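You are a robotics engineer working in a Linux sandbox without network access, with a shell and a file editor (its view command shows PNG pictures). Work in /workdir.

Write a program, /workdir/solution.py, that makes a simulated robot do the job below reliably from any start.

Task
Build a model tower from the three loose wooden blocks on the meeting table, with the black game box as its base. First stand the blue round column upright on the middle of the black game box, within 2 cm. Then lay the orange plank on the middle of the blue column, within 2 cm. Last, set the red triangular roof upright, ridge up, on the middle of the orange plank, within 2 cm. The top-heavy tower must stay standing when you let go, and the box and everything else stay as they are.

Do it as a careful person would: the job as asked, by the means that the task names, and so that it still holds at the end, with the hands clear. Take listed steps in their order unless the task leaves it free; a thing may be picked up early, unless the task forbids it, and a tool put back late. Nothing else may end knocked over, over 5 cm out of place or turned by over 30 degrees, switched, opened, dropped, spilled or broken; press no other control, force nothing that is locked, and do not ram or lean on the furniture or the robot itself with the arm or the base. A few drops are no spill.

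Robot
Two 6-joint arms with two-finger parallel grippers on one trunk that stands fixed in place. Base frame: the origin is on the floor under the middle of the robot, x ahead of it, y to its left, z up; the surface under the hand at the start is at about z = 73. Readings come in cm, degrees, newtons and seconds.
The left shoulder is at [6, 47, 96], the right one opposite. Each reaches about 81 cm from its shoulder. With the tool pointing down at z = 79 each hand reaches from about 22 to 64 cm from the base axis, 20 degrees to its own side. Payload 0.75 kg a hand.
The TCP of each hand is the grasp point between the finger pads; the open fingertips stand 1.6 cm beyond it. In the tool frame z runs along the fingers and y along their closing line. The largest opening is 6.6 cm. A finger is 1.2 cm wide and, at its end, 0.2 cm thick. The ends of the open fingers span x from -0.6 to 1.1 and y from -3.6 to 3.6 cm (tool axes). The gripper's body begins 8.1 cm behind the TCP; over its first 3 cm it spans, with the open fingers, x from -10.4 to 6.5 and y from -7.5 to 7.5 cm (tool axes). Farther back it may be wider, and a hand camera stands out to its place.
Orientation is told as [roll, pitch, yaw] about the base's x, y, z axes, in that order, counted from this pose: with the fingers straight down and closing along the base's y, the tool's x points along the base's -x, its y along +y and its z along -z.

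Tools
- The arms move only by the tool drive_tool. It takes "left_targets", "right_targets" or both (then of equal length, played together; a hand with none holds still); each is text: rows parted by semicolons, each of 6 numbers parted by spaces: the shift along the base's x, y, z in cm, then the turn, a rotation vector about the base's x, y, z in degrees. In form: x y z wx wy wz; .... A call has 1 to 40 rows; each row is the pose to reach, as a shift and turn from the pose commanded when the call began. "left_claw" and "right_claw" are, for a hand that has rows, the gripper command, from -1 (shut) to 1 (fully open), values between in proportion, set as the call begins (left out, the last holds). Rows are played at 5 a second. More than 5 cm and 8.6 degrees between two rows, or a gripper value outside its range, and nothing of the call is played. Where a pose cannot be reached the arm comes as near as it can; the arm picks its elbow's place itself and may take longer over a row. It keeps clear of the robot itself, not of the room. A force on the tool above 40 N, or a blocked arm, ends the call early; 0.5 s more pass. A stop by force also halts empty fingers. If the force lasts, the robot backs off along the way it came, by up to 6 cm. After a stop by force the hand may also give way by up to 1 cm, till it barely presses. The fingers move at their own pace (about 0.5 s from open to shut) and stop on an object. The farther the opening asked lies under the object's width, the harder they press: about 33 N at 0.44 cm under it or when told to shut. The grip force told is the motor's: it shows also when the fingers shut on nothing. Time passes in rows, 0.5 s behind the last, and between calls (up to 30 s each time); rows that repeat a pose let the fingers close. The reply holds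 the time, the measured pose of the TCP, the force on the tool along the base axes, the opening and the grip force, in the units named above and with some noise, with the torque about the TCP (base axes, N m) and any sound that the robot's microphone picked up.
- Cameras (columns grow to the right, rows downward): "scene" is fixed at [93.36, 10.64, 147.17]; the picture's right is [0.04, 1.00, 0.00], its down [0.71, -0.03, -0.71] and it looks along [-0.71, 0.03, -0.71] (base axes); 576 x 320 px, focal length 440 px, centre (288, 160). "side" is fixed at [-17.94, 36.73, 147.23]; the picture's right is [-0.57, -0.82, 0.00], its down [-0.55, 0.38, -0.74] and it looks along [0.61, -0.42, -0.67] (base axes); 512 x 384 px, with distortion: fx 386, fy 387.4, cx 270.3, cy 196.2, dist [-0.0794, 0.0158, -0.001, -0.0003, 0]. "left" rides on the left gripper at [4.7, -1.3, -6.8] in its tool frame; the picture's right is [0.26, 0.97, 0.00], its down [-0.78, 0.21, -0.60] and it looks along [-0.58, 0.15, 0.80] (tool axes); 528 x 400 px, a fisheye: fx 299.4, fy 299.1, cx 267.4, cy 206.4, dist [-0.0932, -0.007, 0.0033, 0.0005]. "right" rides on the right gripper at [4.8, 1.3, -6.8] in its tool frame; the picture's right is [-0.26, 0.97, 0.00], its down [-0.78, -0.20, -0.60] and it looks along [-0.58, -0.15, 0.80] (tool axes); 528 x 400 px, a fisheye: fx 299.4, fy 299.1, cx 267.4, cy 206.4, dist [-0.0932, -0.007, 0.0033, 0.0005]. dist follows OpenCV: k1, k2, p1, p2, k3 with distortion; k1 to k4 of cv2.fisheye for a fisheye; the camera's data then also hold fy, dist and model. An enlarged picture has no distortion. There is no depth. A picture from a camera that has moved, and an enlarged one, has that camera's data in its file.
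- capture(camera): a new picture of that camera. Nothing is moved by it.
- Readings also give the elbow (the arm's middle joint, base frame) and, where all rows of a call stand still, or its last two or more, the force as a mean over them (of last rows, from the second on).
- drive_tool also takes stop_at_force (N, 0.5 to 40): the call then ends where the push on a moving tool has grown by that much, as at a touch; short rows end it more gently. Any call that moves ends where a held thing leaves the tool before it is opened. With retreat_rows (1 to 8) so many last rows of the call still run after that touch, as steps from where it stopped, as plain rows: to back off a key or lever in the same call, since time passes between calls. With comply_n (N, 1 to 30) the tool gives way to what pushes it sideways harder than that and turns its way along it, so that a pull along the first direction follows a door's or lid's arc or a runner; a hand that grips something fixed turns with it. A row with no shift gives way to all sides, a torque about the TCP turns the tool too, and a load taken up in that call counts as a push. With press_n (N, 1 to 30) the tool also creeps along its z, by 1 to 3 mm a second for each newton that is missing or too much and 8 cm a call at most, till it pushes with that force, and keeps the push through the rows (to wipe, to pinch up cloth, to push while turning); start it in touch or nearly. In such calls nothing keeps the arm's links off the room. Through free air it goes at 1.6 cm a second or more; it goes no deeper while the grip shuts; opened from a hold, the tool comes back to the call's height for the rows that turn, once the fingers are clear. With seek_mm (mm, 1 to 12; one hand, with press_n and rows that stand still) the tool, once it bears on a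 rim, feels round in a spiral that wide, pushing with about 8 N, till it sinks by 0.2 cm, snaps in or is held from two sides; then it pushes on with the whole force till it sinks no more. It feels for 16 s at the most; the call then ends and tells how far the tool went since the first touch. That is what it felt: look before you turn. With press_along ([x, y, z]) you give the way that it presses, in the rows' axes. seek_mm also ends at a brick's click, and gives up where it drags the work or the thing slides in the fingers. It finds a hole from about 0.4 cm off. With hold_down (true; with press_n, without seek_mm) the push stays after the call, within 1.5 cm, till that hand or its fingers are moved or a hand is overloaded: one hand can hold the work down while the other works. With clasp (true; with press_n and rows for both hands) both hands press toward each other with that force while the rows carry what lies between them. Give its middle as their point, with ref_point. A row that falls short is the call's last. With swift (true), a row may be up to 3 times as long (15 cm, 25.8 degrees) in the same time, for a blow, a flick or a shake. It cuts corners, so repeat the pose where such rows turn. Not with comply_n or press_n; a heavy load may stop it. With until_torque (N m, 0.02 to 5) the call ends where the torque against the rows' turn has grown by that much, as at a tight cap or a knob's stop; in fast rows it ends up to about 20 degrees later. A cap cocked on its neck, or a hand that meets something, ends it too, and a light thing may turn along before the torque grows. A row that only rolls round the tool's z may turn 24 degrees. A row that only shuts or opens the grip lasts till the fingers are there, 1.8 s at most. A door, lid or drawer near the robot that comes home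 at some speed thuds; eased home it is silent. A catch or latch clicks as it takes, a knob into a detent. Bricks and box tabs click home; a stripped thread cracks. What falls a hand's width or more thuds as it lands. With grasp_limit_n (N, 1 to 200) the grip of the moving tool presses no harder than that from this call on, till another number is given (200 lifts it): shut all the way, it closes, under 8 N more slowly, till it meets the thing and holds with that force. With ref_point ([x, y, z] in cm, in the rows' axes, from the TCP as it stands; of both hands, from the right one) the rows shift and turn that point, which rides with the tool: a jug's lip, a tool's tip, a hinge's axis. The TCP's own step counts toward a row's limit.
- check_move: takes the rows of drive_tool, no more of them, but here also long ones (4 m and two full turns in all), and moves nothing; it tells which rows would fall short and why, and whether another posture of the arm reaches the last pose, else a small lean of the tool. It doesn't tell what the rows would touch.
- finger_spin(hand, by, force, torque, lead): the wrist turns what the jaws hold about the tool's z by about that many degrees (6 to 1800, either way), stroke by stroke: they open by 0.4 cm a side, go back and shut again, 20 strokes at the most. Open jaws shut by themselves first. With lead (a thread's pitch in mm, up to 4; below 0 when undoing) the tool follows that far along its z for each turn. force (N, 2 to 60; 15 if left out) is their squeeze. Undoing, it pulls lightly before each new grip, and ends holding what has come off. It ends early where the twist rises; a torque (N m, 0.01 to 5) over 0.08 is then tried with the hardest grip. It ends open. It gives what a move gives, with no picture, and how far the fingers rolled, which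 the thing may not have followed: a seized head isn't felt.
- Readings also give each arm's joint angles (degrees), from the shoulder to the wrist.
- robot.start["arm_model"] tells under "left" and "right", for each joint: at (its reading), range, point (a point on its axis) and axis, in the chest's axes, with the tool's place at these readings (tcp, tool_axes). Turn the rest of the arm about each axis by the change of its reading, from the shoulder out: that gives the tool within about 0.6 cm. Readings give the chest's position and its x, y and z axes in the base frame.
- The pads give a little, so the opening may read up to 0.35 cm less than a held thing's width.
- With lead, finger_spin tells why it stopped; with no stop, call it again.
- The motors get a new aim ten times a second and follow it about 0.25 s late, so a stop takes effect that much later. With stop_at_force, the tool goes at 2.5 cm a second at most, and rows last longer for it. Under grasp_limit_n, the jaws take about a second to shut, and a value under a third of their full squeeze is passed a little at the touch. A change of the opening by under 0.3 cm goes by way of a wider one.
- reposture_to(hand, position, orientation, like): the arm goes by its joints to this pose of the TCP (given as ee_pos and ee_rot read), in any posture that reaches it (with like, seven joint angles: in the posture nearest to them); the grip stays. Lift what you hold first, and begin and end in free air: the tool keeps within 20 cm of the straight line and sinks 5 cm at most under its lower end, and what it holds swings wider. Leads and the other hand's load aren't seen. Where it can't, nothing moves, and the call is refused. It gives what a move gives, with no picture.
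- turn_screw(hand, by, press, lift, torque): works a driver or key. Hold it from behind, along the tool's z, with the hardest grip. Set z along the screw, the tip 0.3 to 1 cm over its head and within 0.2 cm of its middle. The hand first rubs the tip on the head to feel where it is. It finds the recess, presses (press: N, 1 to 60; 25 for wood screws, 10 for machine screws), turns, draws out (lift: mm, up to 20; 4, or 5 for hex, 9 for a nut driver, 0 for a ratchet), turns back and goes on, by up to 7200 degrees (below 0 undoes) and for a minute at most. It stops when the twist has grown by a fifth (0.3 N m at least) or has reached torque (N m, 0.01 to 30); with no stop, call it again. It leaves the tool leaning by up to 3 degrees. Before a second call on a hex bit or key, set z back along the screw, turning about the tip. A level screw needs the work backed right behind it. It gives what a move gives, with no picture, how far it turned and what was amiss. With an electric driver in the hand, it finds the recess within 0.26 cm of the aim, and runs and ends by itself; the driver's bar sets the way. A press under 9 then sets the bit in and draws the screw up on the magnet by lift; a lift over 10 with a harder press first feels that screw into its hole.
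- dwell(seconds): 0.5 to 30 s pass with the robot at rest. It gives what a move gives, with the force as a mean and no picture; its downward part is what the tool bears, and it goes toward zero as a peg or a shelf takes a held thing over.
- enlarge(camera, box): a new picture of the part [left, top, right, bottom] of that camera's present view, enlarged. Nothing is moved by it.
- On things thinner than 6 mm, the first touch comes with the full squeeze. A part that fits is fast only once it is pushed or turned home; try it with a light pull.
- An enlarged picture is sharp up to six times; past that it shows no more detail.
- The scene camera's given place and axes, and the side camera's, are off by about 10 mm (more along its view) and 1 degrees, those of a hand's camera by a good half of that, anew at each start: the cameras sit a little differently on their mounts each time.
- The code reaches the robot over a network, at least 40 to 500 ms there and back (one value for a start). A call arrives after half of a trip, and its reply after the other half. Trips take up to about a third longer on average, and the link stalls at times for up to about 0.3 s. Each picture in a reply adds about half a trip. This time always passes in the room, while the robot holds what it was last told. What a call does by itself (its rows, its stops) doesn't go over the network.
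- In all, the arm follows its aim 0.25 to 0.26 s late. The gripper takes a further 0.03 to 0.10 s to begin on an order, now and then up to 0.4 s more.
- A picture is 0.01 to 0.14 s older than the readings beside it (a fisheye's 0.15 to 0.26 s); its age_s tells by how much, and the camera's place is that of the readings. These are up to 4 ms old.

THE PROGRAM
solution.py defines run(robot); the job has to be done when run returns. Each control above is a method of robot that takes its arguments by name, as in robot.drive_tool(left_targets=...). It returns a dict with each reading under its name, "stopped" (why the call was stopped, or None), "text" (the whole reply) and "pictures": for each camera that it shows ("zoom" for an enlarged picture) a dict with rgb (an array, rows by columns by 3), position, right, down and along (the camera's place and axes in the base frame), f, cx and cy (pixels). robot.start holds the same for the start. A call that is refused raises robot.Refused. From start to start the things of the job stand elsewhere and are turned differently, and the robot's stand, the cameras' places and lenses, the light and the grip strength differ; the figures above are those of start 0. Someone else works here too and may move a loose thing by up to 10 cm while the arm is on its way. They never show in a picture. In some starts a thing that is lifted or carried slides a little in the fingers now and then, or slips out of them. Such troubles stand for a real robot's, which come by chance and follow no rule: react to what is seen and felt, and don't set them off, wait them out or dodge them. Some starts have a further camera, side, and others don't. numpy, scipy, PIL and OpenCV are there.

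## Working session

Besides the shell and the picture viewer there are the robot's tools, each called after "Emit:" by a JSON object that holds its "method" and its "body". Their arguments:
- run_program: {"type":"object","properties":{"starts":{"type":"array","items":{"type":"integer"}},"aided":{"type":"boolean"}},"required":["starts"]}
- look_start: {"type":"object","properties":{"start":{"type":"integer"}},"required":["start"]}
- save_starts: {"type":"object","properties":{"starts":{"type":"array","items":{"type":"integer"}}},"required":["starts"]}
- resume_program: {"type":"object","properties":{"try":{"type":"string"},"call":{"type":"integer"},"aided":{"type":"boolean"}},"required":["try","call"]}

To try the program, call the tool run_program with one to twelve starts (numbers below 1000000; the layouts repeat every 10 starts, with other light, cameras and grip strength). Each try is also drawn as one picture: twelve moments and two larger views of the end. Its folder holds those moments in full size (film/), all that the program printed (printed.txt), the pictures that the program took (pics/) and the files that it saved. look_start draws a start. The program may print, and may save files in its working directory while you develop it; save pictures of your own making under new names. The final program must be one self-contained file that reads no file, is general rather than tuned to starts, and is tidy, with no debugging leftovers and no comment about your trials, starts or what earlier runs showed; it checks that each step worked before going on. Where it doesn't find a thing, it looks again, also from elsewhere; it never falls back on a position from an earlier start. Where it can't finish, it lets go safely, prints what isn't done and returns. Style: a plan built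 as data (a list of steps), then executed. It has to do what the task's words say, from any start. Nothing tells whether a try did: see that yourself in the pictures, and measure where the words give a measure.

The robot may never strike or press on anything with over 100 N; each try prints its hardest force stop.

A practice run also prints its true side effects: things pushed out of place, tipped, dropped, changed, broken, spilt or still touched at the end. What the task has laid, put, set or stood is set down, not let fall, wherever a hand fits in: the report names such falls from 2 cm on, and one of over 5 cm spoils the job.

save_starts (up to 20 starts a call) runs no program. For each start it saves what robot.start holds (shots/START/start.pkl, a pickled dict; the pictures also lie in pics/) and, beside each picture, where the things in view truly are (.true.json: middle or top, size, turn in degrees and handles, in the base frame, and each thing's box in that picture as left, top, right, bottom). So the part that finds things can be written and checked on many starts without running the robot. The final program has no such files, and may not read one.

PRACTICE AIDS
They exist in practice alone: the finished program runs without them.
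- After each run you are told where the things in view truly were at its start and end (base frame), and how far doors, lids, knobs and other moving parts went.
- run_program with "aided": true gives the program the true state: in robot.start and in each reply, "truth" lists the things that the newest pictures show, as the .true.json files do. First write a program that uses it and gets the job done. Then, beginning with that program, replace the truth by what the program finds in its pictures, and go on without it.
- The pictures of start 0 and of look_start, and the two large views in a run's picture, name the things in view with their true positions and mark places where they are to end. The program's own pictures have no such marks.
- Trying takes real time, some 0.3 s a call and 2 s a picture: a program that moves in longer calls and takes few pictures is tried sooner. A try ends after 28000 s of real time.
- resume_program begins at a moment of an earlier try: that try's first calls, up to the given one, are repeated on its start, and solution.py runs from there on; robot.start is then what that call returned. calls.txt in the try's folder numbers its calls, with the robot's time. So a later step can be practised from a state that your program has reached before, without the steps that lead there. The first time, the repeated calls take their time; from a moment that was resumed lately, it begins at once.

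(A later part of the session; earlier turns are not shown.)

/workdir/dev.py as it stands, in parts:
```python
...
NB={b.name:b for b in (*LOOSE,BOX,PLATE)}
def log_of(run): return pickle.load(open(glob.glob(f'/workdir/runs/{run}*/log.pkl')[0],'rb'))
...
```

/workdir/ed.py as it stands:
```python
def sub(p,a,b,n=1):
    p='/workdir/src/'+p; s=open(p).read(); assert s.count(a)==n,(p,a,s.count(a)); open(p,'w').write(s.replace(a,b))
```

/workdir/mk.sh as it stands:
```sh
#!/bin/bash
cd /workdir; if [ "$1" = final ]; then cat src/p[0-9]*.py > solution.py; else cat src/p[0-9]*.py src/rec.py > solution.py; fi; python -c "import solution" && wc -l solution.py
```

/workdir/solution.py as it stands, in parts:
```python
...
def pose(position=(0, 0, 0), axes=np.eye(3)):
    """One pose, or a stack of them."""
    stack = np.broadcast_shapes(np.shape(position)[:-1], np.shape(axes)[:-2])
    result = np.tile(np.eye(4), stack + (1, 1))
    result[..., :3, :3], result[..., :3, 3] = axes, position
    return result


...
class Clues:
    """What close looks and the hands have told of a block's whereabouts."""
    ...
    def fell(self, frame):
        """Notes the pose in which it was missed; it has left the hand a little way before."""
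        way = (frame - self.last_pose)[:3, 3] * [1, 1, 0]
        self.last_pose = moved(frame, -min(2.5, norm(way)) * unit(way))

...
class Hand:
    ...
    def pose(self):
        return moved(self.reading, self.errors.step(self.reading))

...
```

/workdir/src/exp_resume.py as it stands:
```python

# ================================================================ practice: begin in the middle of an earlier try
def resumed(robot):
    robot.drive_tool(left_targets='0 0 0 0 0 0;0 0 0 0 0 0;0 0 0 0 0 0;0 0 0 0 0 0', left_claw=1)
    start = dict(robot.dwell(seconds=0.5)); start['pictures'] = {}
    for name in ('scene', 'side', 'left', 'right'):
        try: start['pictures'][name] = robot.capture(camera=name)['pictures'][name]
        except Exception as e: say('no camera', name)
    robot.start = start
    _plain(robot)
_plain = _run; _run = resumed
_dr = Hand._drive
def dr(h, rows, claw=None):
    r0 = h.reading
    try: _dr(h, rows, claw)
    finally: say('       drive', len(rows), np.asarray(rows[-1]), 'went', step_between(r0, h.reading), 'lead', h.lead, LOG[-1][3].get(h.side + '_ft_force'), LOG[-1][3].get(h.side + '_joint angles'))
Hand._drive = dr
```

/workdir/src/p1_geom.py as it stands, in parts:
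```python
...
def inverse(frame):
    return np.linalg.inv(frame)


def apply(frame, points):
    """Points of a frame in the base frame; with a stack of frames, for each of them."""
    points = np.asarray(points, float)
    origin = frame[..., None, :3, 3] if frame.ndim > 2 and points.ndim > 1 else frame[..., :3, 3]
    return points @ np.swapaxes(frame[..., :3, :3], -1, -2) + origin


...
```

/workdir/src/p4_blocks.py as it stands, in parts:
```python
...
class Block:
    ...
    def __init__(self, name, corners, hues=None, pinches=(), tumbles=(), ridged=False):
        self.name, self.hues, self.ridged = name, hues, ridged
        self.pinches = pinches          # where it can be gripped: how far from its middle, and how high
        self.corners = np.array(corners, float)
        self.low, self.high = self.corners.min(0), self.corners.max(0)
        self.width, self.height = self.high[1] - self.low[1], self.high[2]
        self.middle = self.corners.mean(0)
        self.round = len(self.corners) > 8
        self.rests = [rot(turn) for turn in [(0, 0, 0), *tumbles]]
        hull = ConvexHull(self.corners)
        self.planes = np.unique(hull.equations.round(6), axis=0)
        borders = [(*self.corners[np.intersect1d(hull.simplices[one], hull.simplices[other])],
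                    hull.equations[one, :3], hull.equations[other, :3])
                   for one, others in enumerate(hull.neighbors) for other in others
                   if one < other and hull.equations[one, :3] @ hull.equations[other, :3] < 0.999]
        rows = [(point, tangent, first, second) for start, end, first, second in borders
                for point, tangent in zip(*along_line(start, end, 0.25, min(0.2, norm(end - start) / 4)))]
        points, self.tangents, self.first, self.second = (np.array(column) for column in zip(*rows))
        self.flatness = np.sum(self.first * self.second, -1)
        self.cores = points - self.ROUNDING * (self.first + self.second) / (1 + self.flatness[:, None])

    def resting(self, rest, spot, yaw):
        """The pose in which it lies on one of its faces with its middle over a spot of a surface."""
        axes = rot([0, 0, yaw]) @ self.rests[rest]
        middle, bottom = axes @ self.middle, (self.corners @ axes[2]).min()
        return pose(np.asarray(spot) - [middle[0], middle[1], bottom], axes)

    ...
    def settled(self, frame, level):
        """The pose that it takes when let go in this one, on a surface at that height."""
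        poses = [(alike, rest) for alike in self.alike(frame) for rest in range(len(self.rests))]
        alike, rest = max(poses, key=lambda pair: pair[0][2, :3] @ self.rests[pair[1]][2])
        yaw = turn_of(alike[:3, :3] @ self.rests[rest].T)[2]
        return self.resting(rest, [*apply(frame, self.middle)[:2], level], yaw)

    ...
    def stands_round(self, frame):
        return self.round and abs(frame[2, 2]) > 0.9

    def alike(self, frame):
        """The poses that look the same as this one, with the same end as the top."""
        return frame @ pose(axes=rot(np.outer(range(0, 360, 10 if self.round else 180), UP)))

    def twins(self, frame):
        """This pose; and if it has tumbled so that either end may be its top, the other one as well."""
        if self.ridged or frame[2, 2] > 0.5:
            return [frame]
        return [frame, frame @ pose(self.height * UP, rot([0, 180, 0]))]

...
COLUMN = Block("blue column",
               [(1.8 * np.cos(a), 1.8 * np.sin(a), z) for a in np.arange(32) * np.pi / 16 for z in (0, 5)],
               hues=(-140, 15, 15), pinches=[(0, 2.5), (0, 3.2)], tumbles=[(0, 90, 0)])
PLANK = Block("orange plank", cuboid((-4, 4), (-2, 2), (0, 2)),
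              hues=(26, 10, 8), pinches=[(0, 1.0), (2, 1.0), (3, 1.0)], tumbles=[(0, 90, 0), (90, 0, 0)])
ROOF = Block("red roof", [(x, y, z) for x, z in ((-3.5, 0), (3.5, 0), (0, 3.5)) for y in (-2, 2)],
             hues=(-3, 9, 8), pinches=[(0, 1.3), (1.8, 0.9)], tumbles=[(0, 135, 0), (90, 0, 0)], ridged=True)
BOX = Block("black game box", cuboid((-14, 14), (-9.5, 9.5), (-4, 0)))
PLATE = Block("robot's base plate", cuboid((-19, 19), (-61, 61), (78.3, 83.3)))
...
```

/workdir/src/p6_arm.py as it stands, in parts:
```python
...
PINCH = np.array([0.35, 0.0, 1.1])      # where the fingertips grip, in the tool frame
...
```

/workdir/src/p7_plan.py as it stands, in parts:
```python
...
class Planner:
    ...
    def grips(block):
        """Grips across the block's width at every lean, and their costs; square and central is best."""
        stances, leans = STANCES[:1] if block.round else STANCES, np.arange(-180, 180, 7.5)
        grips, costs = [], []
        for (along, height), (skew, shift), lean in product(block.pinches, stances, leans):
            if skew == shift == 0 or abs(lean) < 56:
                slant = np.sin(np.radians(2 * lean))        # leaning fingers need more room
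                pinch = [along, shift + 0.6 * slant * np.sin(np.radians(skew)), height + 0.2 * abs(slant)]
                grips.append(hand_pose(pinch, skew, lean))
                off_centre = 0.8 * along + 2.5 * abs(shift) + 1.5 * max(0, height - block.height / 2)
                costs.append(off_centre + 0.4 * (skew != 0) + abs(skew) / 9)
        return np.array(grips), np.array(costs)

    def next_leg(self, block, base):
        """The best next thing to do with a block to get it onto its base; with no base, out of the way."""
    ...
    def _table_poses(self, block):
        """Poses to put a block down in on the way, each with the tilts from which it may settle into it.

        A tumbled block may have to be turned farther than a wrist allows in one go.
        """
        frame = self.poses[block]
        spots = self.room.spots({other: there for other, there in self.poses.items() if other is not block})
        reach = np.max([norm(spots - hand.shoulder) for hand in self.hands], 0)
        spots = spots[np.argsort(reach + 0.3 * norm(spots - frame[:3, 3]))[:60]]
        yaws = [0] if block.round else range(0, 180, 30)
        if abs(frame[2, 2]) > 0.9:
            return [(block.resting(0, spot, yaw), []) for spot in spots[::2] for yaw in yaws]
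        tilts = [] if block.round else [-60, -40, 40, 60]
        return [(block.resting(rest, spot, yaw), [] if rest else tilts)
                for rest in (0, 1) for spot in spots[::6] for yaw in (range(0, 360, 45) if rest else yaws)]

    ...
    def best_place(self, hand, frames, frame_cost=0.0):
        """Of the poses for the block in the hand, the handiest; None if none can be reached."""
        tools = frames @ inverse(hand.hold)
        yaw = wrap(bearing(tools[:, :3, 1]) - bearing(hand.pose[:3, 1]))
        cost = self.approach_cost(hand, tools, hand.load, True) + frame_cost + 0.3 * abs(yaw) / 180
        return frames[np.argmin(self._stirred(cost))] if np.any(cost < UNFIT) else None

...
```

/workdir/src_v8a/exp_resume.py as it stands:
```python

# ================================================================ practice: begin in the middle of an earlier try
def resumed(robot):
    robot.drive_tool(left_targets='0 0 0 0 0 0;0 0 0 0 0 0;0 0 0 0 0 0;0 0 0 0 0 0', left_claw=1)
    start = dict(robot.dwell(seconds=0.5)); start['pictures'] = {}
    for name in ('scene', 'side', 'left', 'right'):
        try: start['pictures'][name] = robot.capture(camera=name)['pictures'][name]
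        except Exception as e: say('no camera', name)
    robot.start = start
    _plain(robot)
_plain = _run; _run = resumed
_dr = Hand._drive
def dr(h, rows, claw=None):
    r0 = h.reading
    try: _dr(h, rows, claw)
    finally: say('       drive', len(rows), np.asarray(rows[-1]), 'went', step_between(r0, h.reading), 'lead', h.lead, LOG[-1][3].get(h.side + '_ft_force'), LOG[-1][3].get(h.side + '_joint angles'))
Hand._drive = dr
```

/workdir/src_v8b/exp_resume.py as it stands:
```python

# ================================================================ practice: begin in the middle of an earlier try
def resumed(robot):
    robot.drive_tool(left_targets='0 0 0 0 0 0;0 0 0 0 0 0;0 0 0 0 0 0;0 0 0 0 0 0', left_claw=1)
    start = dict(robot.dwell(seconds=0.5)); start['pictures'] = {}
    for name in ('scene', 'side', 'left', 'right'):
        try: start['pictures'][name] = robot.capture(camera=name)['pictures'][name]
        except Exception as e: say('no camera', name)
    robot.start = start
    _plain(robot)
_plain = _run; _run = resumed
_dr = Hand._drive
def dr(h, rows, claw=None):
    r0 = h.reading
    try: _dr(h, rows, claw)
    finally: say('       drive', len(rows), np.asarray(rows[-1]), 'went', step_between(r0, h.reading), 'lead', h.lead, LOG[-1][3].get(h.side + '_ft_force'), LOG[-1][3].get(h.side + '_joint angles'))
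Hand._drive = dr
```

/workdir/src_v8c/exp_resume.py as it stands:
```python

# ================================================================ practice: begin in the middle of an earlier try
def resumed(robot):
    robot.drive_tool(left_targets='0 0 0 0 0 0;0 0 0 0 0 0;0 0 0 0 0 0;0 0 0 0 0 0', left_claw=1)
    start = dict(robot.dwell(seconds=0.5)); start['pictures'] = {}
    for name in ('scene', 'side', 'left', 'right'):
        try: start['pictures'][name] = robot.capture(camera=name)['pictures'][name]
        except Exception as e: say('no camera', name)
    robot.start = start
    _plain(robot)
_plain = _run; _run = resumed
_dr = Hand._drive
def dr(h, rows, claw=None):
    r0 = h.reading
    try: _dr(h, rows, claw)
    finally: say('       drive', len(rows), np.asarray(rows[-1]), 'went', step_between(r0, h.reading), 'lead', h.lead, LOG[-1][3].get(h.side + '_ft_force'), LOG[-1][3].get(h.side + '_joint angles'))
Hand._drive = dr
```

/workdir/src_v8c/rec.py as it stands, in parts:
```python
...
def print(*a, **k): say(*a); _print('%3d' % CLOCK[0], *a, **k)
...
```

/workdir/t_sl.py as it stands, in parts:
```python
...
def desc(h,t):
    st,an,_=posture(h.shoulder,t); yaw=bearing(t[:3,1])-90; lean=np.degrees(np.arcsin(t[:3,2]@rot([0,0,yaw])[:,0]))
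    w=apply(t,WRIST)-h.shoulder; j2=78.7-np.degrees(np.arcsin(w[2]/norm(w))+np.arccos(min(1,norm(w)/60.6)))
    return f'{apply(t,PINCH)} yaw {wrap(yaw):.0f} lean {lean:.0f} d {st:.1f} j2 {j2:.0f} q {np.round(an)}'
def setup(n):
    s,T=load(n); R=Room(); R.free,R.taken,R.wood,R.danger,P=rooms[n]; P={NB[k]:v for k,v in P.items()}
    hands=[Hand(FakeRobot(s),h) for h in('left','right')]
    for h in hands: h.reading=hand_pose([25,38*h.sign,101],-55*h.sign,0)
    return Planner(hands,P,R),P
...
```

```bash
cd /workdir && ls -d runs/*start175* && head -60 runs/043_start175/dbg.txt | cut -c1-220 && sed -n 15,30p runs/043_start175/calls.txt | cut -c1-200
```

```text
runs/043_start175
runs/044_start175
  0 survey {'me box': ([35.8, 6.8, 77.0], 129, 0), 'd roof': ([25.8, -17.2, 73.0], 45, 0), ' plank': ([55.0, 19.1, 73.0], 45, 0), 'column': ([41.5, 23.6, 73.0], 0, 0)} cpu 26
  0 LEG carry blue column left cost 0.0 along 0 skew 0 [41.5 23.6 75.5] yaw -0 lean -0 d 42.8 q [ -0.  46. -33.  46.] 
  0   route r worst 0.1 top 101
  1   route l worst 12.0 top 102
  4    look l lid 114/124 114/124 115/126. roll -3.0 off [-0.6  0.2  0.1] [-0.6  0.7 -0. ] sd 0.38 
  4      inspect blue column True credit 0.85 shown 1.00 pinch [-1.99  0.46 13.27] 
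 13      eased, miss [ 0.03  0.03 -0.02 -0.01  0.11  0.04]
 15    look l lid  roll -3.0 off [-0.6  0.2  0.1] [-0.5  0.6 -0. ] sd 0.57 
 15      inspect blue column True credit 0.78 shown 1.00 pinch [-0.04  0.04  5.42] 
 18      eased, miss [-0.05 -0.09 -0.01 -0.11  0.06  0.15]
 20    look l lid  roll -2.9 off [-0.6  0.2  0. ] [-0.6  0.4  0. ] sd 0.56 
 20      inspect blue column True credit 0.87 shown 1.00 pinch [0.   0.07 2.43] 
 21    shut 3.42
 23    look l lid  roll -2.9 off [-0.5  0.3  0. ] [-0.7  0.2  0. ] sd 0.52 load [0.9, 0.9] max 0.90 of 2 w 3.42 mid [0.35 0.   1.01] 
 23   place [35.8  6.8 79.4] yaw -1 lean 0 d 50.4 q [  0.  61. -52.  39.]
 23   route l worst 0.0 top 83
 24 Trouble: the blue column is no longer between the fingers.
 25   route l worst 0.0 top 101
 32 survey {'me box': ([35.8, 6.8, 77.0], 129, 0), 'd roof': ([25.8, -17.2, 73.0], 45, 0), ' plank': ([55.0, 19.1, 73.0], 45, 0), 'column': ([49.0, 18.0, 74.8], 90, 90)} cpu 33
 32 LEG carry blue column left cost 9.0 along 0 skew 0 [49.  21.4 74.8] yaw -89 lean 22 d 43.4 q [-35.  29.  95.  42.] RELAY [57.5 12. ]
 32   route l worst 1.6 top 103
 35    look l lid 154/159 154/159 153/158. roll -3.2 off [-0.5  0.5  0.1] [-0.6 -0.4  0.1] sd 0.33 
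 35      inspect blue column True credit 0.90 shown 1.00 pinch [-8.9   1.26  8.37] 
 43      eased, miss [-0.03 -0.1   0.05 -0.25 -0.    0.13]
 45    look l lid 102/115 102/115 103/115. roll -3.1 off [-0.4  0.5  0.1] [-0.5 -0.6  0.1] sd 0.42 
 45      inspect blue column True credit 0.92 shown 1.00 pinch [-2.96 -0.15  3.47] 
 48      eased, miss [ 0.07  0.11 -0.04 -0.08 -0.16 -0.12]
 50    look l lid 93/123 93/123 92/124. roll -3.0 off [-0.4  0.6  0.1] [-0.3 -0.6  0.2] sd 0.43 
 50      inspect blue column True credit 0.90 shown 1.00 pinch [0.02 0.1  3.3 ] 
 51    shut 3.44
 53    look l lid 32/48 32/48 32/48. roll -3.0 off [-0.4  0.6  0.1] [-0.3 -0.7  0.2] sd 0.43 load [0.89, 0.95] max 0.95 of 2 w 3.44 mid [-0.38 -0.06  1.31] 
 53   place [59.2 12.  74.7] yaw -1 lean 23 d 55.2 q [  9.  39. -42.  22.]
 53   route l worst 0.3 top 80
 56    look l lid  roll -3.1 off [-0.5  0.5  0.1] [-0.2 -0.  -0.1] sd 0.63 load [0.92, 0.91] max 0.92 of 2 w 3.44 mid [-0.38 -0.06  1.32] 
 61      eased, miss [ 0.08 -0.03 -0.06  0.12 -0.04  0.11]
 63    look l lid  roll -3.1 off [-0.5  0.5  0.1] [-0.2 -0.  -0.1] sd 0.64 load [0.95, 0.95] max 0.95 of 2 w 3.44 mid [-0.38 -0.06  1.32] 
 64      eased, miss [ 0.08  0.    0.1  -0.03 -0.09  0.35]
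 66    look l lid  roll -3.1 off [-0.5  0.5  0.1] [-0.2 -0.  -0.1] sd 0.65 load [0.9, 0.9] max 0.90 of 2 w 3.44 mid [-0.38 -0.06  1.32] 
 69    touch_down True gap 0.51 moved [ 0.03 -0.1  -0.51 -0.09 -0.1  -0.04]
 73    look l lid  roll -3.1 off [-0.5  0.4  0.1] [-0.2  0.1 -0.1] sd 0.66 
 73      inspect blue column True credit 0.91 shown 1.00 pinch [-6.61  1.8  -3.08] 
 73   PUT [inf, inf, inf]
 73 LEG carry blue column left cost 2.1 along 0 skew 0 [59.7 11.9 74.8] yaw -0 lean 37 d 54.2 q [ 42.  36. -69.  22.] 
 73   route l worst 0.1 top 81
 76    look l lid  roll -3.1 off [-0.6  0.5  0.1] [-0.  0. -0.] sd 0.61 
 76      inspect blue column True credit 0.86 shown 1.00 pinch [-6.62  0.4  -3.94] 
 84      eased, miss [ 0.11  0.06  0.05 -0.07  0.1  -0.  ]
 86    look l lid  roll -3.1 off [-0.6  0.4  0.1] [-0. -0. -0.] sd 0.60 
 86      inspect blue column True credit 0.89 shown 1.00 pinch [-2.93  0.    2.33] 
 90      eased, miss [-0.05  0.12 -0.    0.28  0.06  0.33]
 92    look l lid  roll -3.1 off [-0.5  0.5  0.1] [-0.  -0.2 -0. ] sd 0.57 
 92      inspect blue column True credit 0.88 shown 1.00 pinch [ 0.02 -0.11  2.33] 
 93    shut 3.42
 95    look l lid  roll -3.1 off [-0.6  0.5  0.1] [-0.  -0.2 -0. ] sd 0.53 load [0.97, 0.9] max 0.97 of 2 w 3.42 mid [ 0.18 -0.02  1.17] 
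 95   place [35.8  6.8 79.7] yaw 39 lean -52 d 52.3 q [-50.  81. -53.  26.]
 95   route l worst 0.1 top 84
 99    look l lid 104/106 104/106 103/104. roll -2.4 off [-0.5  0.3  0.2] [-1.2 -0.1  1.3] sd 0.24 load [0.76, 0.96] max 0.96 of 2 w 3.40 mid [ 0.04 -0.07  1.32] 
104      eased, miss [ 0.02 -0.05 -0.07 -0.09 -0.28  0.06]
106    look l lid 100/109 100/109 100/108. roll -2.2 off [-0.5  0.3  0.2] [-1.1 -0.2  1.3] sd 0.12 load [0.98, 0.98] max 0.98 of 2 w 3.40 mid [ 0.03 -0.07  1.32] 
107      eased, miss [-0.02 -0.04 -0.09  0.07  0.16  0.07]
15 43.4 s capture
16 44.2 s drive_tool
17 45.2 s drive_tool
18 46.0 s drive_tool
19 47.0 s dwell
20 47.1 s capture
21 49.0 s drive_tool
22 50.0 s dwell
23 50.1 s capture
24 53.4 s drive_tool
25 55.5 s drive_tool
26 59.1 s drive_tool
27 59.1 s capture
28 59.2 s capture
29 60.3 s dwell
30 60.4 s capture
```

Emit:
{"method": "run_program", "body": {"starts": [175]}}

```text
start 175: the program ran to its end; ended at 191 s after 154 calls; force stops 0; side effects: none; picture: runs/045_start175/film.png
truly, at the start (base frame, cm): toy column middle [42.2, 23.0, 75.5], turned 50.0 degrees; game box middle [36.2, 6.5, 75.0], turned 127.0 degrees; toy plank middle [55.2, 18.5, 74.0], turned -135.0 degrees; toy roof middle [25.7, -17.3, 74.7], turned -135.0 degrees; torn carton front flap middle [51.2, 58.0, 96.6], turned to 100.0 degrees (shut 0.0, open 130.0); bag of wetsuits middle [69.2, 48.5, 91.3], turned -118.0 degrees; torn carton middle [69.2, 48.5, 83.0], turned -118.0 degrees; swim fin middle [81.3, 35.3, 108.4], turned -52.0 degrees; torn carton left flap middle [78.9, 66.9, 96.0], turned to 110.0 degrees (shut 0.0, open 130.0)
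truly, at the end (base frame, cm): toy column middle [36.4, 6.3, 79.5], turned 48.0 degrees; game box middle [36.2, 6.5, 75.0], turned 127.0 degrees; toy plank middle [36.6, 6.4, 83.0], turned 158.0 degrees; toy roof middle [36.8, 6.3, 85.7], turned 7.0 degrees; torn carton front flap middle [51.2, 58.0, 96.6], turned to 100.0 degrees (shut 0.0, open 130.0)
truly, parts that move: torn carton front flap turns from 0 (shut) to 130 (open) degrees: 100 at the start, 100 to 100 on the way, 100 at the end; torn carton left flap turns from 0 (shut) to 130 (open) degrees: 110 at the start, 110 to 110 on the way, 110 at the end
```

```bash
cd /workdir && grep -v "look \|eased\|route" runs/045_start175/dbg.txt | cut -c1-230
```

```text
  0 survey {'me box': ([35.8, 6.8, 77.0], 129, 0), 'd roof': ([25.8, -17.2, 73.0], 45, 0), ' plank': ([55.0, 19.1, 73.0], 45, 0), 'column': ([41.5, 23.6, 73.0], 0, 0)} cpu 20
  0 LEG carry blue column left cost 0.0 along 0 skew 0 [41.5 23.6 75.5] yaw -0 lean -0 d 42.8 q [ -0.  46. -33.  46.] 
  4      inspect blue column True credit 0.80 shown 1.00 pinch [-1.99  0.48 13.25] 
 15      inspect blue column True credit 0.79 shown 1.00 pinch [ 0.07 -0.08  5.43] 
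 20      inspect blue column True credit 0.86 shown 1.00 pinch [-0.01 -0.09  2.45] 
 21    shut 3.42
 23   place [35.8  6.8 79.4] yaw -1 lean 1 d 50.3 q [  1.  61. -52.  39.]
 43    touch_down True gap 0.46 moved [ 0.12 -0.1  -0.47 -0.3  -0.26 -0.11]
 47      inspect blue column True credit 0.53 shown 1.00 pinch [ 2.13 -0.3  10.99] 
 47   PUT [0.22, inf, inf]
 47 LEG carry orange plank left cost 0.8 along 0 skew 0 [55.  19.1 74.1] yaw 45 lean 23 d 54.9 q [ 25.  62. -95.  23.] 
 50      inspect orange plank True credit 0.91 shown 1.00 pinch [-4.32  0.82 10.1 ] 
 60      inspect orange plank True credit 0.93 shown 1.00 pinch [ 0.1  -0.07  4.2 ] 
 67      inspect orange plank True credit 0.98 shown 1.00 pinch [-0.07  0.15  0.87] 
 68    shut 3.89
 70   place [35.9  6.7 82.9] yaw -22 lean 22 d 44.5 q [ 20.  40. -50.  51.]
 70   vantage [0.61 9.47 0.  ]
 73      inspect blue column True credit 0.83 shown 1.00 pinch [  2.11 -10.02  11.31] 
 89    touch_down True gap 0.52 moved [ 0.01 -0.06 -0.54 -0.08 -0.17 -0.11]
 93      inspect orange plank True credit 0.98 shown 1.00 pinch [-4.88  0.03  9.51] 
 93   PUT [0.22, 0.26, inf]
 93 LEG carry red roof right cost 3.1 along 0 skew 0 [ 25.8 -17.2  74.4] yaw 45 lean -22 d 44.1 q [ 4. 66.  7. 40.] 
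 97      inspect red roof True credit 0.96 shown 1.00 pinch [ 1.55 -0.24 12.15] 
110      inspect red roof True credit 0.85 shown 1.00 pinch [-0.24 -0.15  4.14] 
118      inspect red roof True credit 0.92 shown 1.00 pinch [-0.05 -0.03  1.27] 
119    shut 3.89
121   place [36.2  6.7 85.2] yaw -172 lean -23 d 57.2 q [ -21.   68. -115.   28.]
121   vantage [-4.61 -9.79  0.  ]
125      inspect orange plank True credit 0.95 shown 1.00 pinch [ -1.34 -12.02   7.81] 
143    touch_down True gap 0.45 moved [ 0.06 -0.01 -0.43  0.33 -0.27  0.26]
147      inspect red roof True credit 0.96 shown 1.00 pinch [ 1.78  1.47 11.  ] 
147   PUT [0.22, 0.26, 0.08]
154 survey {'me box': ([35.8, 6.8, 77.0], 129, 0), 'column': ([35.9, 6.6, 77.0], 168, 0), ' plank': ([36.2, 6.7, 82.0], -21, 0), 'd roof': ([36.3, 6.7, 84.0], -172, 0)} cpu 41
154 cpu 41 extra pics None
```

```bash
cd /workdir && cat > /tmp/q.py <<'EOF'
import sys; sys.path.insert(0,'/workdir')
from dev import *
L=log_of('043_start175'); n=0
for e in L:
    if e[0]=='call':
        n+=1
        if n in(21,22,24,25): print(n,e[1],{k:e[3][k] for k in('left_ee_pos','left_ee_rot','left_grip_width','stopped')}, e[2] if n==24 else '')
EOF
python /tmp/q.py | cut -c1-900; cat src/mess.py
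```

```text
21 drive_tool {'left_ee_pos': [42.55, 23.12, 76.5], 'left_ee_rot': [0.5, 0.0, -3.1], 'left_grip_width': 3.42, 'stopped': None} 
22 dwell {'left_ee_pos': [42.56, 23.11, 76.5], 'left_ee_rot': [0.5, 0.0, -3.1], 'left_grip_width': 3.42, 'stopped': None} 
24 drive_tool {'left_ee_pos': [41.44, 20.57, 85.57], 'left_ee_rot': [1.2, 0.6, -2.9], 'left_grip_width': 0.0, 'stopped': 'stopped in row 11 (left hand): the held thing left the tool; the commanded pose is now the measured one'} {'left_targets': '-0.001 0.000 1.516 -0.004 -0.018 -0.000; -0.008 0.008 3.033 -0.002 -0.037 -0.003; -0.029 0.028 4.549 0.010 -0.057 -0.013; -0.050 0.049 6.065 0.022 -0.078 -0.022; -0.071 0.070 7.581 0.035 -0.098 -0.032; -0.123 0.008 9.085 0.048 -0.121 -0.047; -0.425 -0.754 10.009 0.064 -0.167 -0.112; -0.954 -2.175 10.009 0.080 -0.227 -0.221; -1.483 -3.596 10.009 0.095 -0.286 -0.331; -2.012 -5.017 10.009 0.110 -0.345 -0.440; -2.541 -6.438 10.010 0.125 -0.402 -0.549; -3.070 -7.859 10.010 0.140 -0.459 -0.658; -3.599 -9.280 10.010 0.156 -0.515 -0.767; -4.129 -10.701 10.010 0.171 -0.571 -0.877; -4.658 -12.121 10.025 0.187 -0.626 -0.986; -5.186 -13.536 10.168 0.202 -0.6
25 drive_tool {'left_ee_pos': [41.48, 20.55, 85.56], 'left_ee_rot': [1.1, 0.5, -2.9], 'left_grip_width': 6.59, 'stopped': None} 


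# ================================================================ practice: tumble the blocks first
def lay(b, block, tilt=None, model=None):
    pl = b.planner; grips, gc = pl.grips(block)
    keep = np.array([abs(g[1, 1]) > .99 for g in grips]); grips, gc = grips[keep], gc[keep]
    takes = pl._costs(block, block.alike(b.poses[block]), grips, False) + gc
    spots = pl.room.spots({o: f for o, f in b.poses.items() if o is not block})
    spots = spots[np.argsort(norm(spots - b.poses[block][:3, 3]) + norm(spots - [40, 0, 73]))[:16:2]]
    legs = []
    for s in spots:
        for yaw in range(0, 360, 45):
            f = block.tilted(block.resting(0, s, yaw), tilt)
            legs.append(pl._leg(block, grips, takes + pl._costs(block, block.alike(f), grips, True).min(1)[:, None], f))
    leg = pl._fittest(legs, block); say('LAY', block.name, leg.cost)
    if b.reach(leg):
        b.grip(leg.hand, block); b.put_on_table(leg.hand, block.alike(leg.spot)); return True

def mess(robot):
    b = Builder(robot, PLAN)
    for block in (ROOF, PLANK, COLUMN):
        for _ in range(3):
            try:
                if lay(b, block, 90): break
            except Trouble as t:
                say('mess trouble', t); b.finish(); b.look_round()
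    b.look_round()
    say('=========== MESS DONE')
    b.scene.clues = {block: Clues() for block in LOOSE}
    b.work(); b.finish(); print(b.open_steps())
_run = mess
```

```bash
cd /workdir && cat > src/exp_clue.py <<'EOF'

_ci = Clues.__init__; _N = [0]
def ci(c):
    _ci(c); _N[0] += 1
    if _N[0] == 1: c.last_pose = pose([41.8, 23.3, 73]); c.fell(pose([41.0, 20.7, 82]))
Clues.__init__ = ci
EOF
./mk.sh && cat src/exp_resume.py src/exp_clue.py >> solution.py && python -c "import solution"
```

```text
1927 solution.py
```

Emit:
{"method": "resume_program", "body": {"try": "043_start175", "call": 26}}

```text
start 175: the program ran to its end; ended at 353 s after 239 calls; force stops 0; side effects: block tipped; picture: runs/046_start175/film.png
truly, at the start (base frame, cm): toy column middle [42.2, 23.0, 75.5], turned 50.0 degrees; game box middle [36.2, 6.5, 75.0], turned 127.0 degrees; toy plank middle [55.2, 18.5, 74.0], turned -135.0 degrees; toy roof middle [25.7, -17.3, 74.7], turned -135.0 degrees; torn carton front flap middle [51.2, 58.0, 96.6], turned to 100.0 degrees (shut 0.0, open 130.0); bag of wetsuits middle [69.2, 48.5, 91.3], turned -118.0 degrees; torn carton middle [69.2, 48.5, 83.0], turned -118.0 degrees; swim fin middle [81.3, 35.3, 108.4], turned -52.0 degrees; torn carton left flap middle [78.9, 66.9, 96.0], turned to 110.0 degrees (shut 0.0, open 130.0)
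truly, at the end (base frame, cm): toy column middle [36.2, 6.4, 79.5], turned -23.0 degrees; game box middle [36.2, 6.5, 75.0], turned 127.0 degrees; toy plank middle [36.2, 6.1, 83.0], turned 167.0 degrees; toy roof middle [36.3, 6.0, 85.7], turned 16.0 degrees; torn carton front flap middle [51.2, 58.0, 96.6], turned to 100.0 degrees (shut 0.0, open 130.0)
truly, parts that move: torn carton front flap turns from 0 (shut) to 130 (open) degrees: 100 at the start, 100 to 100 on the way, 100 at the end; torn carton left flap turns from 0 (shut) to 130 (open) degrees: 110 at the start, 110 to 110 on the way, 110 at the end
181 Trouble: the red roof is no longer between the fingers.
```

```bash
cd /workdir && grep -v "look \|eased\|route\|drive" runs/046_start175/dbg.txt | cut -c1-230 | head -50; ls runs/046_start175 runs/046_start175/pics | head -30; grep -v "look \|eased\|route\|drive" runs/044_start175/dbg.txt | cut -c1-230 | head -30
```

```text
  6 survey {'me box': ([35.3, 6.8, 77.0], 128, 0), 'd roof': ([24.8, -17.4, 73.0], 46, 0), ' plank': ([54.1, 19.0, 73.0], 45, 0), 'column': ([48.5, 22.9, 74.8], 84, 90)} cpu 24
  6 LEG carry blue column left cost 10.1 along 0 skew 0 [48.5 21.2 74.8] yaw -88 lean 23 d 42.9 q [-35.  28.  94.  42.] RELAY [62.5 12. ]
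 10      inspect blue column True credit 0.89 shown 1.00 pinch [-8.83  2.26  8.28] 
 10 LEG carry blue column left cost 16.8 along 0 skew 0 [48.8 21.1 74.8] yaw 91 lean 22 d 52.0 q [  25.   67. -145.   29.] RELAY [42.  26.5]
 14      inspect blue column True credit 0.88 shown 1.00 pinch [-8.53  1.95 -0.65] 
 24      inspect blue column True credit 0.86 shown 1.00 pinch [-2.93 -0.01  3.49] 
 30      inspect blue column True credit 0.92 shown 0.99 pinch [0.12 0.01 3.38] 
 31    shut 3.44
 33   place [42.  23.2 74.7] yaw -90 lean 23 d 39.4 q [-39.  35.  98.  47.]
 50    touch_down True gap 0.62 moved [ 0.07 -0.04 -0.63  0.   -0.07  0.02]
 54      inspect blue column True credit 0.90 shown 1.00 pinch [-7.87 -1.11 -1.42] 
 54   PUT [inf, inf, inf]
 54 LEG carry blue column left cost 4.7 along 0 skew 0 [42.4 23.7 74.8] yaw 90 lean 38 d 53.4 q [  21.   90. -135.   23.] 
 58      inspect blue column True credit 0.89 shown 1.00 pinch [-7.29  0.42  8.59] 
 68      inspect blue column True credit 0.88 shown 1.00 pinch [-3.03  0.06  2.52] 
 74      inspect blue column True credit 0.93 shown 1.00 pinch [0.05 0.05 2.78] 
 75    shut 3.44
 77   place [35.3  6.7 79.8] yaw 38 lean -53 d 52.3 q [-51.  82. -52.  26.]
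 95    touch_down True gap 0.51 moved [ 0.01  0.03 -0.56  0.19  0.28 -0.01]
 99      inspect blue column True credit 0.89 shown 1.00 pinch [4.76 1.72 9.09] 
 99   PUT [0.13, inf, inf]
 99 LEG carry orange plank left cost 0.6 along 0 skew 0 [54.1 19.  74.1] yaw 45 lean 15 d 54.6 q [ 17.  61. -89.  24.] 
102      inspect orange plank True credit 0.93 shown 1.00 pinch [-3.67  1.33  9.21] 
112      inspect orange plank True credit 0.95 shown 1.00 pinch [ 0.09 -0.05  4.09] 
120      inspect orange plank True credit 0.92 shown 1.00 pinch [-0.03  0.04  1.45] 
125      inspect orange plank True credit 0.96 shown 1.00 pinch [0.02 0.03 1.04] 
126    shut 3.89
128   place [35.2  6.7 83. ] yaw -12 lean 15 d 46.7 q [ 14.  50. -54.  49.]
128   vantage [1.93 8.79 0.  ]
131      inspect blue column True credit 0.80 shown 1.00 pinch [ 5.56  7.68 10.57] 
154    touch_down True gap 0.66 moved [ 0.17 -0.14 -0.78 -0.49 -0.46 -0.1 ]
158      inspect orange plank True credit 0.91 shown 1.00 pinch [-4.03  0.3   8.98] 
158   PUT [0.13, 0.29, inf]
158 LEG carry red roof right cost 3.9 along 0 skew 0 [ 24.8 -17.4  74.4] yaw 46 lean -22 d 43.3 q [ 4. 65.  7. 41.] 
162      inspect red roof True credit 0.91 shown 1.00 pinch [ 0.67  0.27 11.23] 
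171      inspect red roof True credit 0.88 shown 1.00 pinch [-0.07 -0.05  4.2 ] 
177      inspect red roof True credit 0.90 shown 1.00 pinch [0.09 0.03 1.35] 
178    shut 3.89
180   place [35.3  6.4 85.3] yaw -153 lean -21 d 55.1 q [ -15.   59. -134.   34.]
180   vantage [ -1.33 -10.73   0.  ]
181 Trouble: the red roof is no longer between the fingers.
189 survey {'me box': ([35.3, 6.8, 77.0], 128, 0), 'column': ([35.2, 6.7, 77.0], 28, 0), 'd roof': ([26.6, -15.8, 73.0], 44, 0), ' plank': ([35.3, 6.4, 82.0], -13, 0)} cpu 53
189 LEG carry red roof right cost 2.7 along 0 skew 0 [ 26.6 -15.8  74.4] yaw 44 lean -22 d 45.7 q [ 4. 68.  8. 38.] 
192      inspect red roof True credit 0.81 shown 1.00 pinch [ 1.38  0.15 11.14] 
201      inspect red roof True credit 0.73 shown 1.00 pinch [-0.15  0.02  4.27] 
206      inspect red roof True credit 0.94 shown 1.00 pinch [-0.12 -0.03  1.37] 
207    shut 3.89
209   place [35.4  6.5 85.3] yaw -163 lean -22 d 55.9 q [ -18.   62. -124.   32.]
209   vantage [ -3.03 -10.38   0.  ]
213      inspect orange plank True credit 0.73 shown 1.00 pinch [ -1.13 -11.41   7.36] 
runs/046_start175:
calls.txt
dbg.txt
film
film.png
log.pkl
pics
printed.txt
solution.py

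runs/046_start175/pics:
036_scene.json
036_scene.png
037_side.json
037_side.png
038_left.json
038_left.png
039_right.json
039_right.png
045_left.json
045_left.png
050_left.json
050_left.png
061_left.json
061_left.png
068_left.json
068_left.png
071_left.json
071_left.png
076_left.jsongrep: runs/044_start175/dbg.txt: No such file or directory
```

```bash
cd /workdir && cat > /tmp/e.py <<'EOF'
from ed import sub
sub('p4_blocks.py', "# where it can be gripped: how far from its middle, and how high", "# where it can be gripped: how far from its middle, how high, and the cost")
sub('p4_blocks.py', '''               hues=(-140, 15, 15), pinches=[(0, 2.5), (0, 3.2)], tumbles=[(0, 90, 0)])
''', '''               hues=(-140, 15, 15), tumbles=[(0, 90, 0)],
               pinches=[(0, 2.5, 0.0), (0, 3.2, 1.05), (0, 1.8, 1.5)])
''')
sub('p4_blocks.py', '''              hues=(26, 10, 8), pinches=[(0, 1.0), (2, 1.0), (3, 1.0)], tumbles=[(0, 90, 0), (90, 0, 0)])
''', '''              hues=(26, 10, 8), tumbles=[(0, 90, 0), (90, 0, 0)],
              pinches=[(0, 1.0, 0.0), (2, 1.0, 1.6), (3, 1.0, 2.4)])
''')
sub('p4_blocks.py', '''             hues=(-3, 9, 8), pinches=[(0, 1.3), (1.8, 0.9)], tumbles=[(0, 135, 0), (90, 0, 0)], ridged=True)
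''', '''             hues=(-3, 9, 8), tumbles=[(0, 135, 0), (90, 0, 0)], ridged=True,
             pinches=[(0, 1.3, 0.0), (1.8, 0.9, 1.45)])
''')
sub('p7_plan.py', "for (along, height), (skew, shift), lean in product", "for (along, height, cost), (skew, shift), lean in product")
sub('p7_plan.py', '''                off_centre = 0.8 * along + 2.5 * abs(shift) + 1.5 * max(0, height - block.height / 2)
                costs.append(off_centre + 0.4 * (skew != 0) + abs(skew) / 9)
''', '''                costs.append(cost + 2.5 * abs(shift) + 0.4 * (skew != 0) + abs(skew) / 9)
''')
sub('p7_plan.py', "        if abs(frame[2, 2]) > 0.9:\n            return [(block.resting(0", "        if frame[2, 2] > 0.9:\n            return [(block.resting(0")
sub('p4_blocks.py', "return self.round and abs(frame[2, 2]) > 0.9", "return self.round and frame[2, 2] > 0.9")
EOF
PYTHONPATH=. python /tmp/e.py && awk 'length>110' src/p*.py; grep -n "stands_round" src/p*.py; cat > /tmp/q.py <<'EOF'
import sys; sys.path.insert(0,'/workdir')
from t_sl import *
L=log_of('046_start175'); S=[e for e in L if e[0]=='survey'][0][1]; I=[e for e in L if e[0]=='inspect'][0]
for col in (S['blue column'], COLUMN.twins(I[2])[1]):
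    pl,P=setup(5); P.clear(); P.update({NB[k]:v for k,v in S.items()}); P[COLUMN]=col
    print('top',col[:3,2],'foot',col[:3,3])
    for k in range(3):
        leg=pl.next_leg(COLUMN,BOX); print(' top',P[COLUMN][:3,2],leg.cost,desc(leg.hand,P[COLUMN]@leg.grip),apply(leg.grip,PINCH),None if leg.spot is None else leg.spot[:3,3])
        if leg.spot is None: break
        h=leg.hand; h.reading=P.pop(COLUMN)@leg.grip; h.load=COLUMN; h.hold=inverse(leg.grip); f=pl.best_place(h,COLUMN.alike(leg.spot)); P[COLUMN]=COLUMN.settled(f,73); h.load=None
EOF
python /tmp/q.py; (for a in "0 1 2 3 4" "5 6 7 8 9"; do python t_cmp.py $a > /tmp/cmp2_${a// /_}.txt 2>&1 & done; wait; cat /tmp/cmp2_*.txt)
```

```text
        self.pinches = pinches          # where it can be gripped: how far from its middle, how high, and the cost
src/p4_blocks.py:61:    def stands_round(self, frame):
src/p4_blocks.py:216:        shift, turn = min(radius, 1.5), 1e-3 if block.stands_round(frame) else 20
src/p8_job.py:67:            turns = [0] if block.stands_round(believed) else [0, -12, 12, -24, 24]
top [ 0.03 -1.    0.  ] foot [48.47 22.87 74.8 ]
 top [ 0.03 -1.    0.  ] 13.13598891848025 [48.54 20.98 74.8 ] yaw -88 lean -15 d 50.6 j2 47 q [21. 60. 36. 32.] [0.  0.  1.9] [62.5 12.  74.8]
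 top [-1.  0.  0.] 2.148112215156307 [59.81 12.   74.8 ] yaw 0 lean 37 d 54.3 j2 57 q [ 42.  36. -70.  22.] [ 0.   -0.    2.69] None
top [ 0.02 -1.    0.  ] foot [48.78 22.77 74.8 ]
 top [ 0.02 -1.    0.  ] 20.00797299903338 [48.81 20.83 74.8 ] yaw -89 lean -22 d 52.6 j2 51 q [25. 69. 35. 27.] [ 0.   -0.    1.94] [37.23 31.77 74.8 ]
 top [ 0.71 -0.71  0.  ] 2.463675300850638 [39.14 29.86 74.8 ] yaw -45 lean -37 d 50.2 j2 50 q [ 8. 87. 10. 29.] [0.   0.   2.69] None
0 l0.2 s0 a0 y0.0 h2.6 l22 Y18 z102,85 | l1.1 s0 a0 y0.0 h1.1 l22 Y58 z88,88 | r3.0 s0 a0 y0.0 h1.4 l22 Y-72 z102,90
1 r0.9 s0 a0 y0.0 h2.7 l37 Y105 z102,85 | l5.4 s0 a0 y0.0 h1.2 l37 Y45 z102,88 | r3.5 s0 a0 y0.0 h1.4 l22 Y-75 z86,90
2 r4.0 s0 a0 y0.0 h3.4 l37 Y163 z102,85 | l8.6 s-12 a0 y-0.1 h1.1 l22 Y-12 z102,79 relay | r0.3 s0 a0 y0.0 h1.1 l15 Y173 z87,88 | r0.4 s0 a0 y0.0 h1.4 l15 Y-7 z92,90
3 l0.7 s0 a0 y0.0 h2.3 l30 Y50 z102,84 | l4.8 s-22 a0 y-0.2 h1.2 l30 Y48 z87,88 | l1.9 s0 a0 y0.0 h1.5 l37 Y60 z90,91
 > l0.7 s0 a0 y0.0 h2.7 l30 Y50 z102,85 | l4.8 s-22 a0 y-0.2 h1.2 l30 Y48 z87,88 | l1.9 s0 a0 y0.0 h1.5 l37 Y60 z90,91
4 r1.2 s0 a0 y0.0 h2.7 l37 Y-167 z102,85 | r1.2 s0 a0 y0.0 h1.2 l38 Y73 z88,88 | r1.1 s0 a0 y-0.0 h1.4 l22 Y73 z94,91
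5 l0.0 s0 a0 y0.0 h2.5 l0 Y88 z102,85 | l1.0 s0 a0 y0.0 h1.1 l22 Y68 z89,88 | r3.4 s0 a0 y0.0 h1.4 l22 Y-62 z102,90
6 l1.6 s0 a0 y0.0 h2.3 l37 Y44 z102,84 | l6.9 s-32 a0 y-0.3 h1.2 l38 Y42 z86,88 | r1.7 s0 a0 y0.0 h1.5 l30 Y-86 z102,90
 > l1.6 s0 a0 y0.0 h2.7 l37 Y44 z102,85 | l6.9 s-32 a0 y-0.3 h1.2 l38 Y42 z86,88 | r1.7 s0 a0 y0.0 h1.5 l30 Y-86 z102,90
7 l0.6 s0 a0 y-0.0 h2.3 l30 Y-96 z102,84 | l0.8 s0 a0 y0.0 h1.1 l22 Y54 z88,88 | l5.9 s-32 a0 y0.3 h1.5 l37 Y42 z91,91
 > l0.6 s0 a0 y0.0 h2.7 l30 Y-96 z102,84 | l0.8 s0 a0 y0.0 h1.1 l22 Y54 z88,88 | l5.9 s-32 a0 y0.3 h1.5 l37 Y42 z91,91
8 r1.6 s0 a0 y0.0 h2.7 l30 Y162 z102,85 | r5.2 s0 a0 y0.0 h1.2 l45 Y52 z90,88 | r1.1 s0 a0 y-0.0 h1.4 l23 Y52 z93,91
9 l1.1 s0 a0 y0.0 h2.7 l38 Y46 z102,85 | l3.7 s0 a0 y0.0 h1.2 l30 Y36 z86,88 | r0.2 s0 a0 y0.0 h1.4 l15 Y36 z102,90
```

```bash
cd /workdir && cat > /tmp/e.py <<'EOF'
from ed import sub
sub('p4_blocks.py', "# where it can be gripped: how far from its middle, how high, and the cost", "# where to grip it: how far from its middle, how high, at what cost")
EOF
PYTHONPATH=. python /tmp/e.py && awk 'length>110' src/p*.py; rm -rf src_v9a; cp -r src src_v9a; ./mk.sh && cat src/exp_resume.py src/exp_clue.py >> solution.py && python -c "import solution"
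```

```text
1929 solution.py
```

Emit:
{"method": "resume_program", "body": {"try": "043_start175", "call": 26}}

```text
start 175: the program ran to its end; ended at 356 s after 237 calls; force stops 0; side effects: none; picture: runs/047_start175/film.png
truly, at the start (base frame, cm): toy column middle [42.2, 23.0, 75.5], turned 50.0 degrees; game box middle [36.2, 6.5, 75.0], turned 127.0 degrees; toy plank middle [55.2, 18.5, 74.0], turned -135.0 degrees; toy roof middle [25.7, -17.3, 74.7], turned -135.0 degrees; torn carton front flap middle [51.2, 58.0, 96.6], turned to 100.0 degrees (shut 0.0, open 130.0); bag of wetsuits middle [69.2, 48.5, 91.3], turned -118.0 degrees; torn carton middle [69.2, 48.5, 83.0], turned -118.0 degrees; swim fin middle [81.3, 35.3, 108.4], turned -52.0 degrees; torn carton left flap middle [78.9, 66.9, 96.0], turned to 110.0 degrees (shut 0.0, open 130.0)
truly, at the end (base frame, cm): toy column middle [36.3, 6.4, 79.5], turned 7.0 degrees; game box middle [36.2, 6.5, 75.0], turned 127.0 degrees; toy plank middle [36.2, 6.3, 83.0], turned 167.0 degrees; toy roof middle [36.4, 6.2, 85.7], turned 17.0 degrees; torn carton front flap middle [51.2, 58.0, 96.6], turned to 100.0 degrees (shut 0.0, open 130.0)
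truly, parts that move: torn carton front flap turns from 0 (shut) to 130 (open) degrees: 100 at the start, 100 to 100 on the way, 100 at the end; torn carton left flap turns from 0 (shut) to 130 (open) degrees: 110 at the start, 110 to 110 on the way, 110 at the end
 47 Trouble: the blue column is no longer between the fingers.
 77 Trouble: the blue column is no longer between the fingers.
```

```bash
cd /workdir && grep -v "look \|eased\|route\|drive" $(ls -d runs/*start175 | tail -1)/dbg.txt | cut -c1-230 | head -30
```

```text
  6 survey {'me box': ([35.3, 6.8, 77.0], 128, 0), 'd roof': ([24.8, -17.5, 73.0], 46, 0), ' plank': ([54.1, 19.1, 73.0], 45, 0), 'column': ([48.7, 22.8, 74.8], -92, 90)} cpu 23
  6 LEG carry blue column left cost 18.5 along 0 skew 0 [48.7 20.8 74.8] yaw 91 lean 30 d 53.9 q [  29.   77. -147.   24.] RELAY [58.77  7.23]
 10      inspect blue column True credit 0.87 shown 0.99 pinch [7.93 1.69 6.68] 
 21      inspect blue column True credit 0.89 shown 0.99 pinch [3.13 0.03 1.84] 
 22 LEG carry blue column left cost 27.6 along 0 skew 0 [48.9 20.7 74.8] yaw -89 lean -22 d 52.8 q [25. 69. 34. 27.] RELAY [37.23 31.77]
 26      inspect blue column True credit 0.93 shown 1.00 pinch [7.97 1.82 3.04] 
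 34      inspect blue column True credit 0.93 shown 1.00 pinch [ 2.92 -0.05  2.02] 
 40      inspect blue column True credit 0.93 shown 1.00 pinch [-0.35  0.05  1.9 ] 
 43      inspect blue column True credit 0.93 shown 1.00 pinch [-0.34  0.04  1.9 ] 
 44    shut 3.44
 46   place [38.5 30.4 74.5] yaw -45 lean -21 d 44.2 q [ 6. 65. 11. 41.]
 47 Trouble: the blue column is no longer between the fingers.
 55 survey {'me box': ([35.3, 6.8, 77.0], 128, 0), 'd roof': ([24.8, -17.5, 73.0], 46, 0), ' plank': ([54.1, 19.1, 73.0], 45, 0), 'column': ([47.7, 23.9, 74.8], 89, 90)} cpu 35
 55 LEG carry blue column left cost 6.9 along 0 skew 0 [47.8 21.4 74.8] yaw -87 lean 0 d 46.3 q [ 9. 42. 46. 40.] RELAY [37.23 34.77]
 58      inspect blue column True credit 0.90 shown 1.00 pinch [9.93 1.45 0.92] 
 68      inspect blue column True credit 0.92 shown 1.00 pinch [2.89 0.01 2.42] 
 73      inspect blue column True credit 0.92 shown 1.00 pinch [-0.12 -0.01  2.47] 
 74    shut 3.44
 76   place [39.  33.  74.7] yaw -45 lean 0 d 34.9 q [18. 33.  2. 54.]
 77 Trouble: the blue column is no longer between the fingers.
 85 survey {'me box': ([35.3, 6.8, 77.0], 128, 0), 'd roof': ([24.8, -17.5, 73.0], 46, 0), ' plank': ([54.1, 19.1, 73.0], 45, 0), 'column': ([37.5, 36.8, 74.8], 122, 90)} cpu 43
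 85 LEG carry blue column left cost 2.7 along 0 skew 0 [39.  34.6 74.8] yaw -56 lean -37 d 46.8 q [16. 80. 19. 34.] 
 88      inspect blue column True credit 0.92 shown 1.00 pinch [9.35 0.23 6.53] 
 98      inspect blue column True credit 0.91 shown 1.00 pinch [2.81 0.08 2.49] 
103      inspect blue column True credit 0.93 shown 1.00 pinch [-0.09 -0.05  2.74] 
104    shut 3.44
106   place [35.2  6.7 79.8] yaw -142 lean 52 d 52.0 q [-50.  81. 127.  27.]
127    touch_down True gap 0.51 moved [-0.02  0.   -0.45 -0.13 -0.1  -0.08]
131      inspect blue column True credit 0.93 shown 1.00 pinch [-6.89 -1.28  8.11] 
131   PUT [0.1, inf, inf]
```

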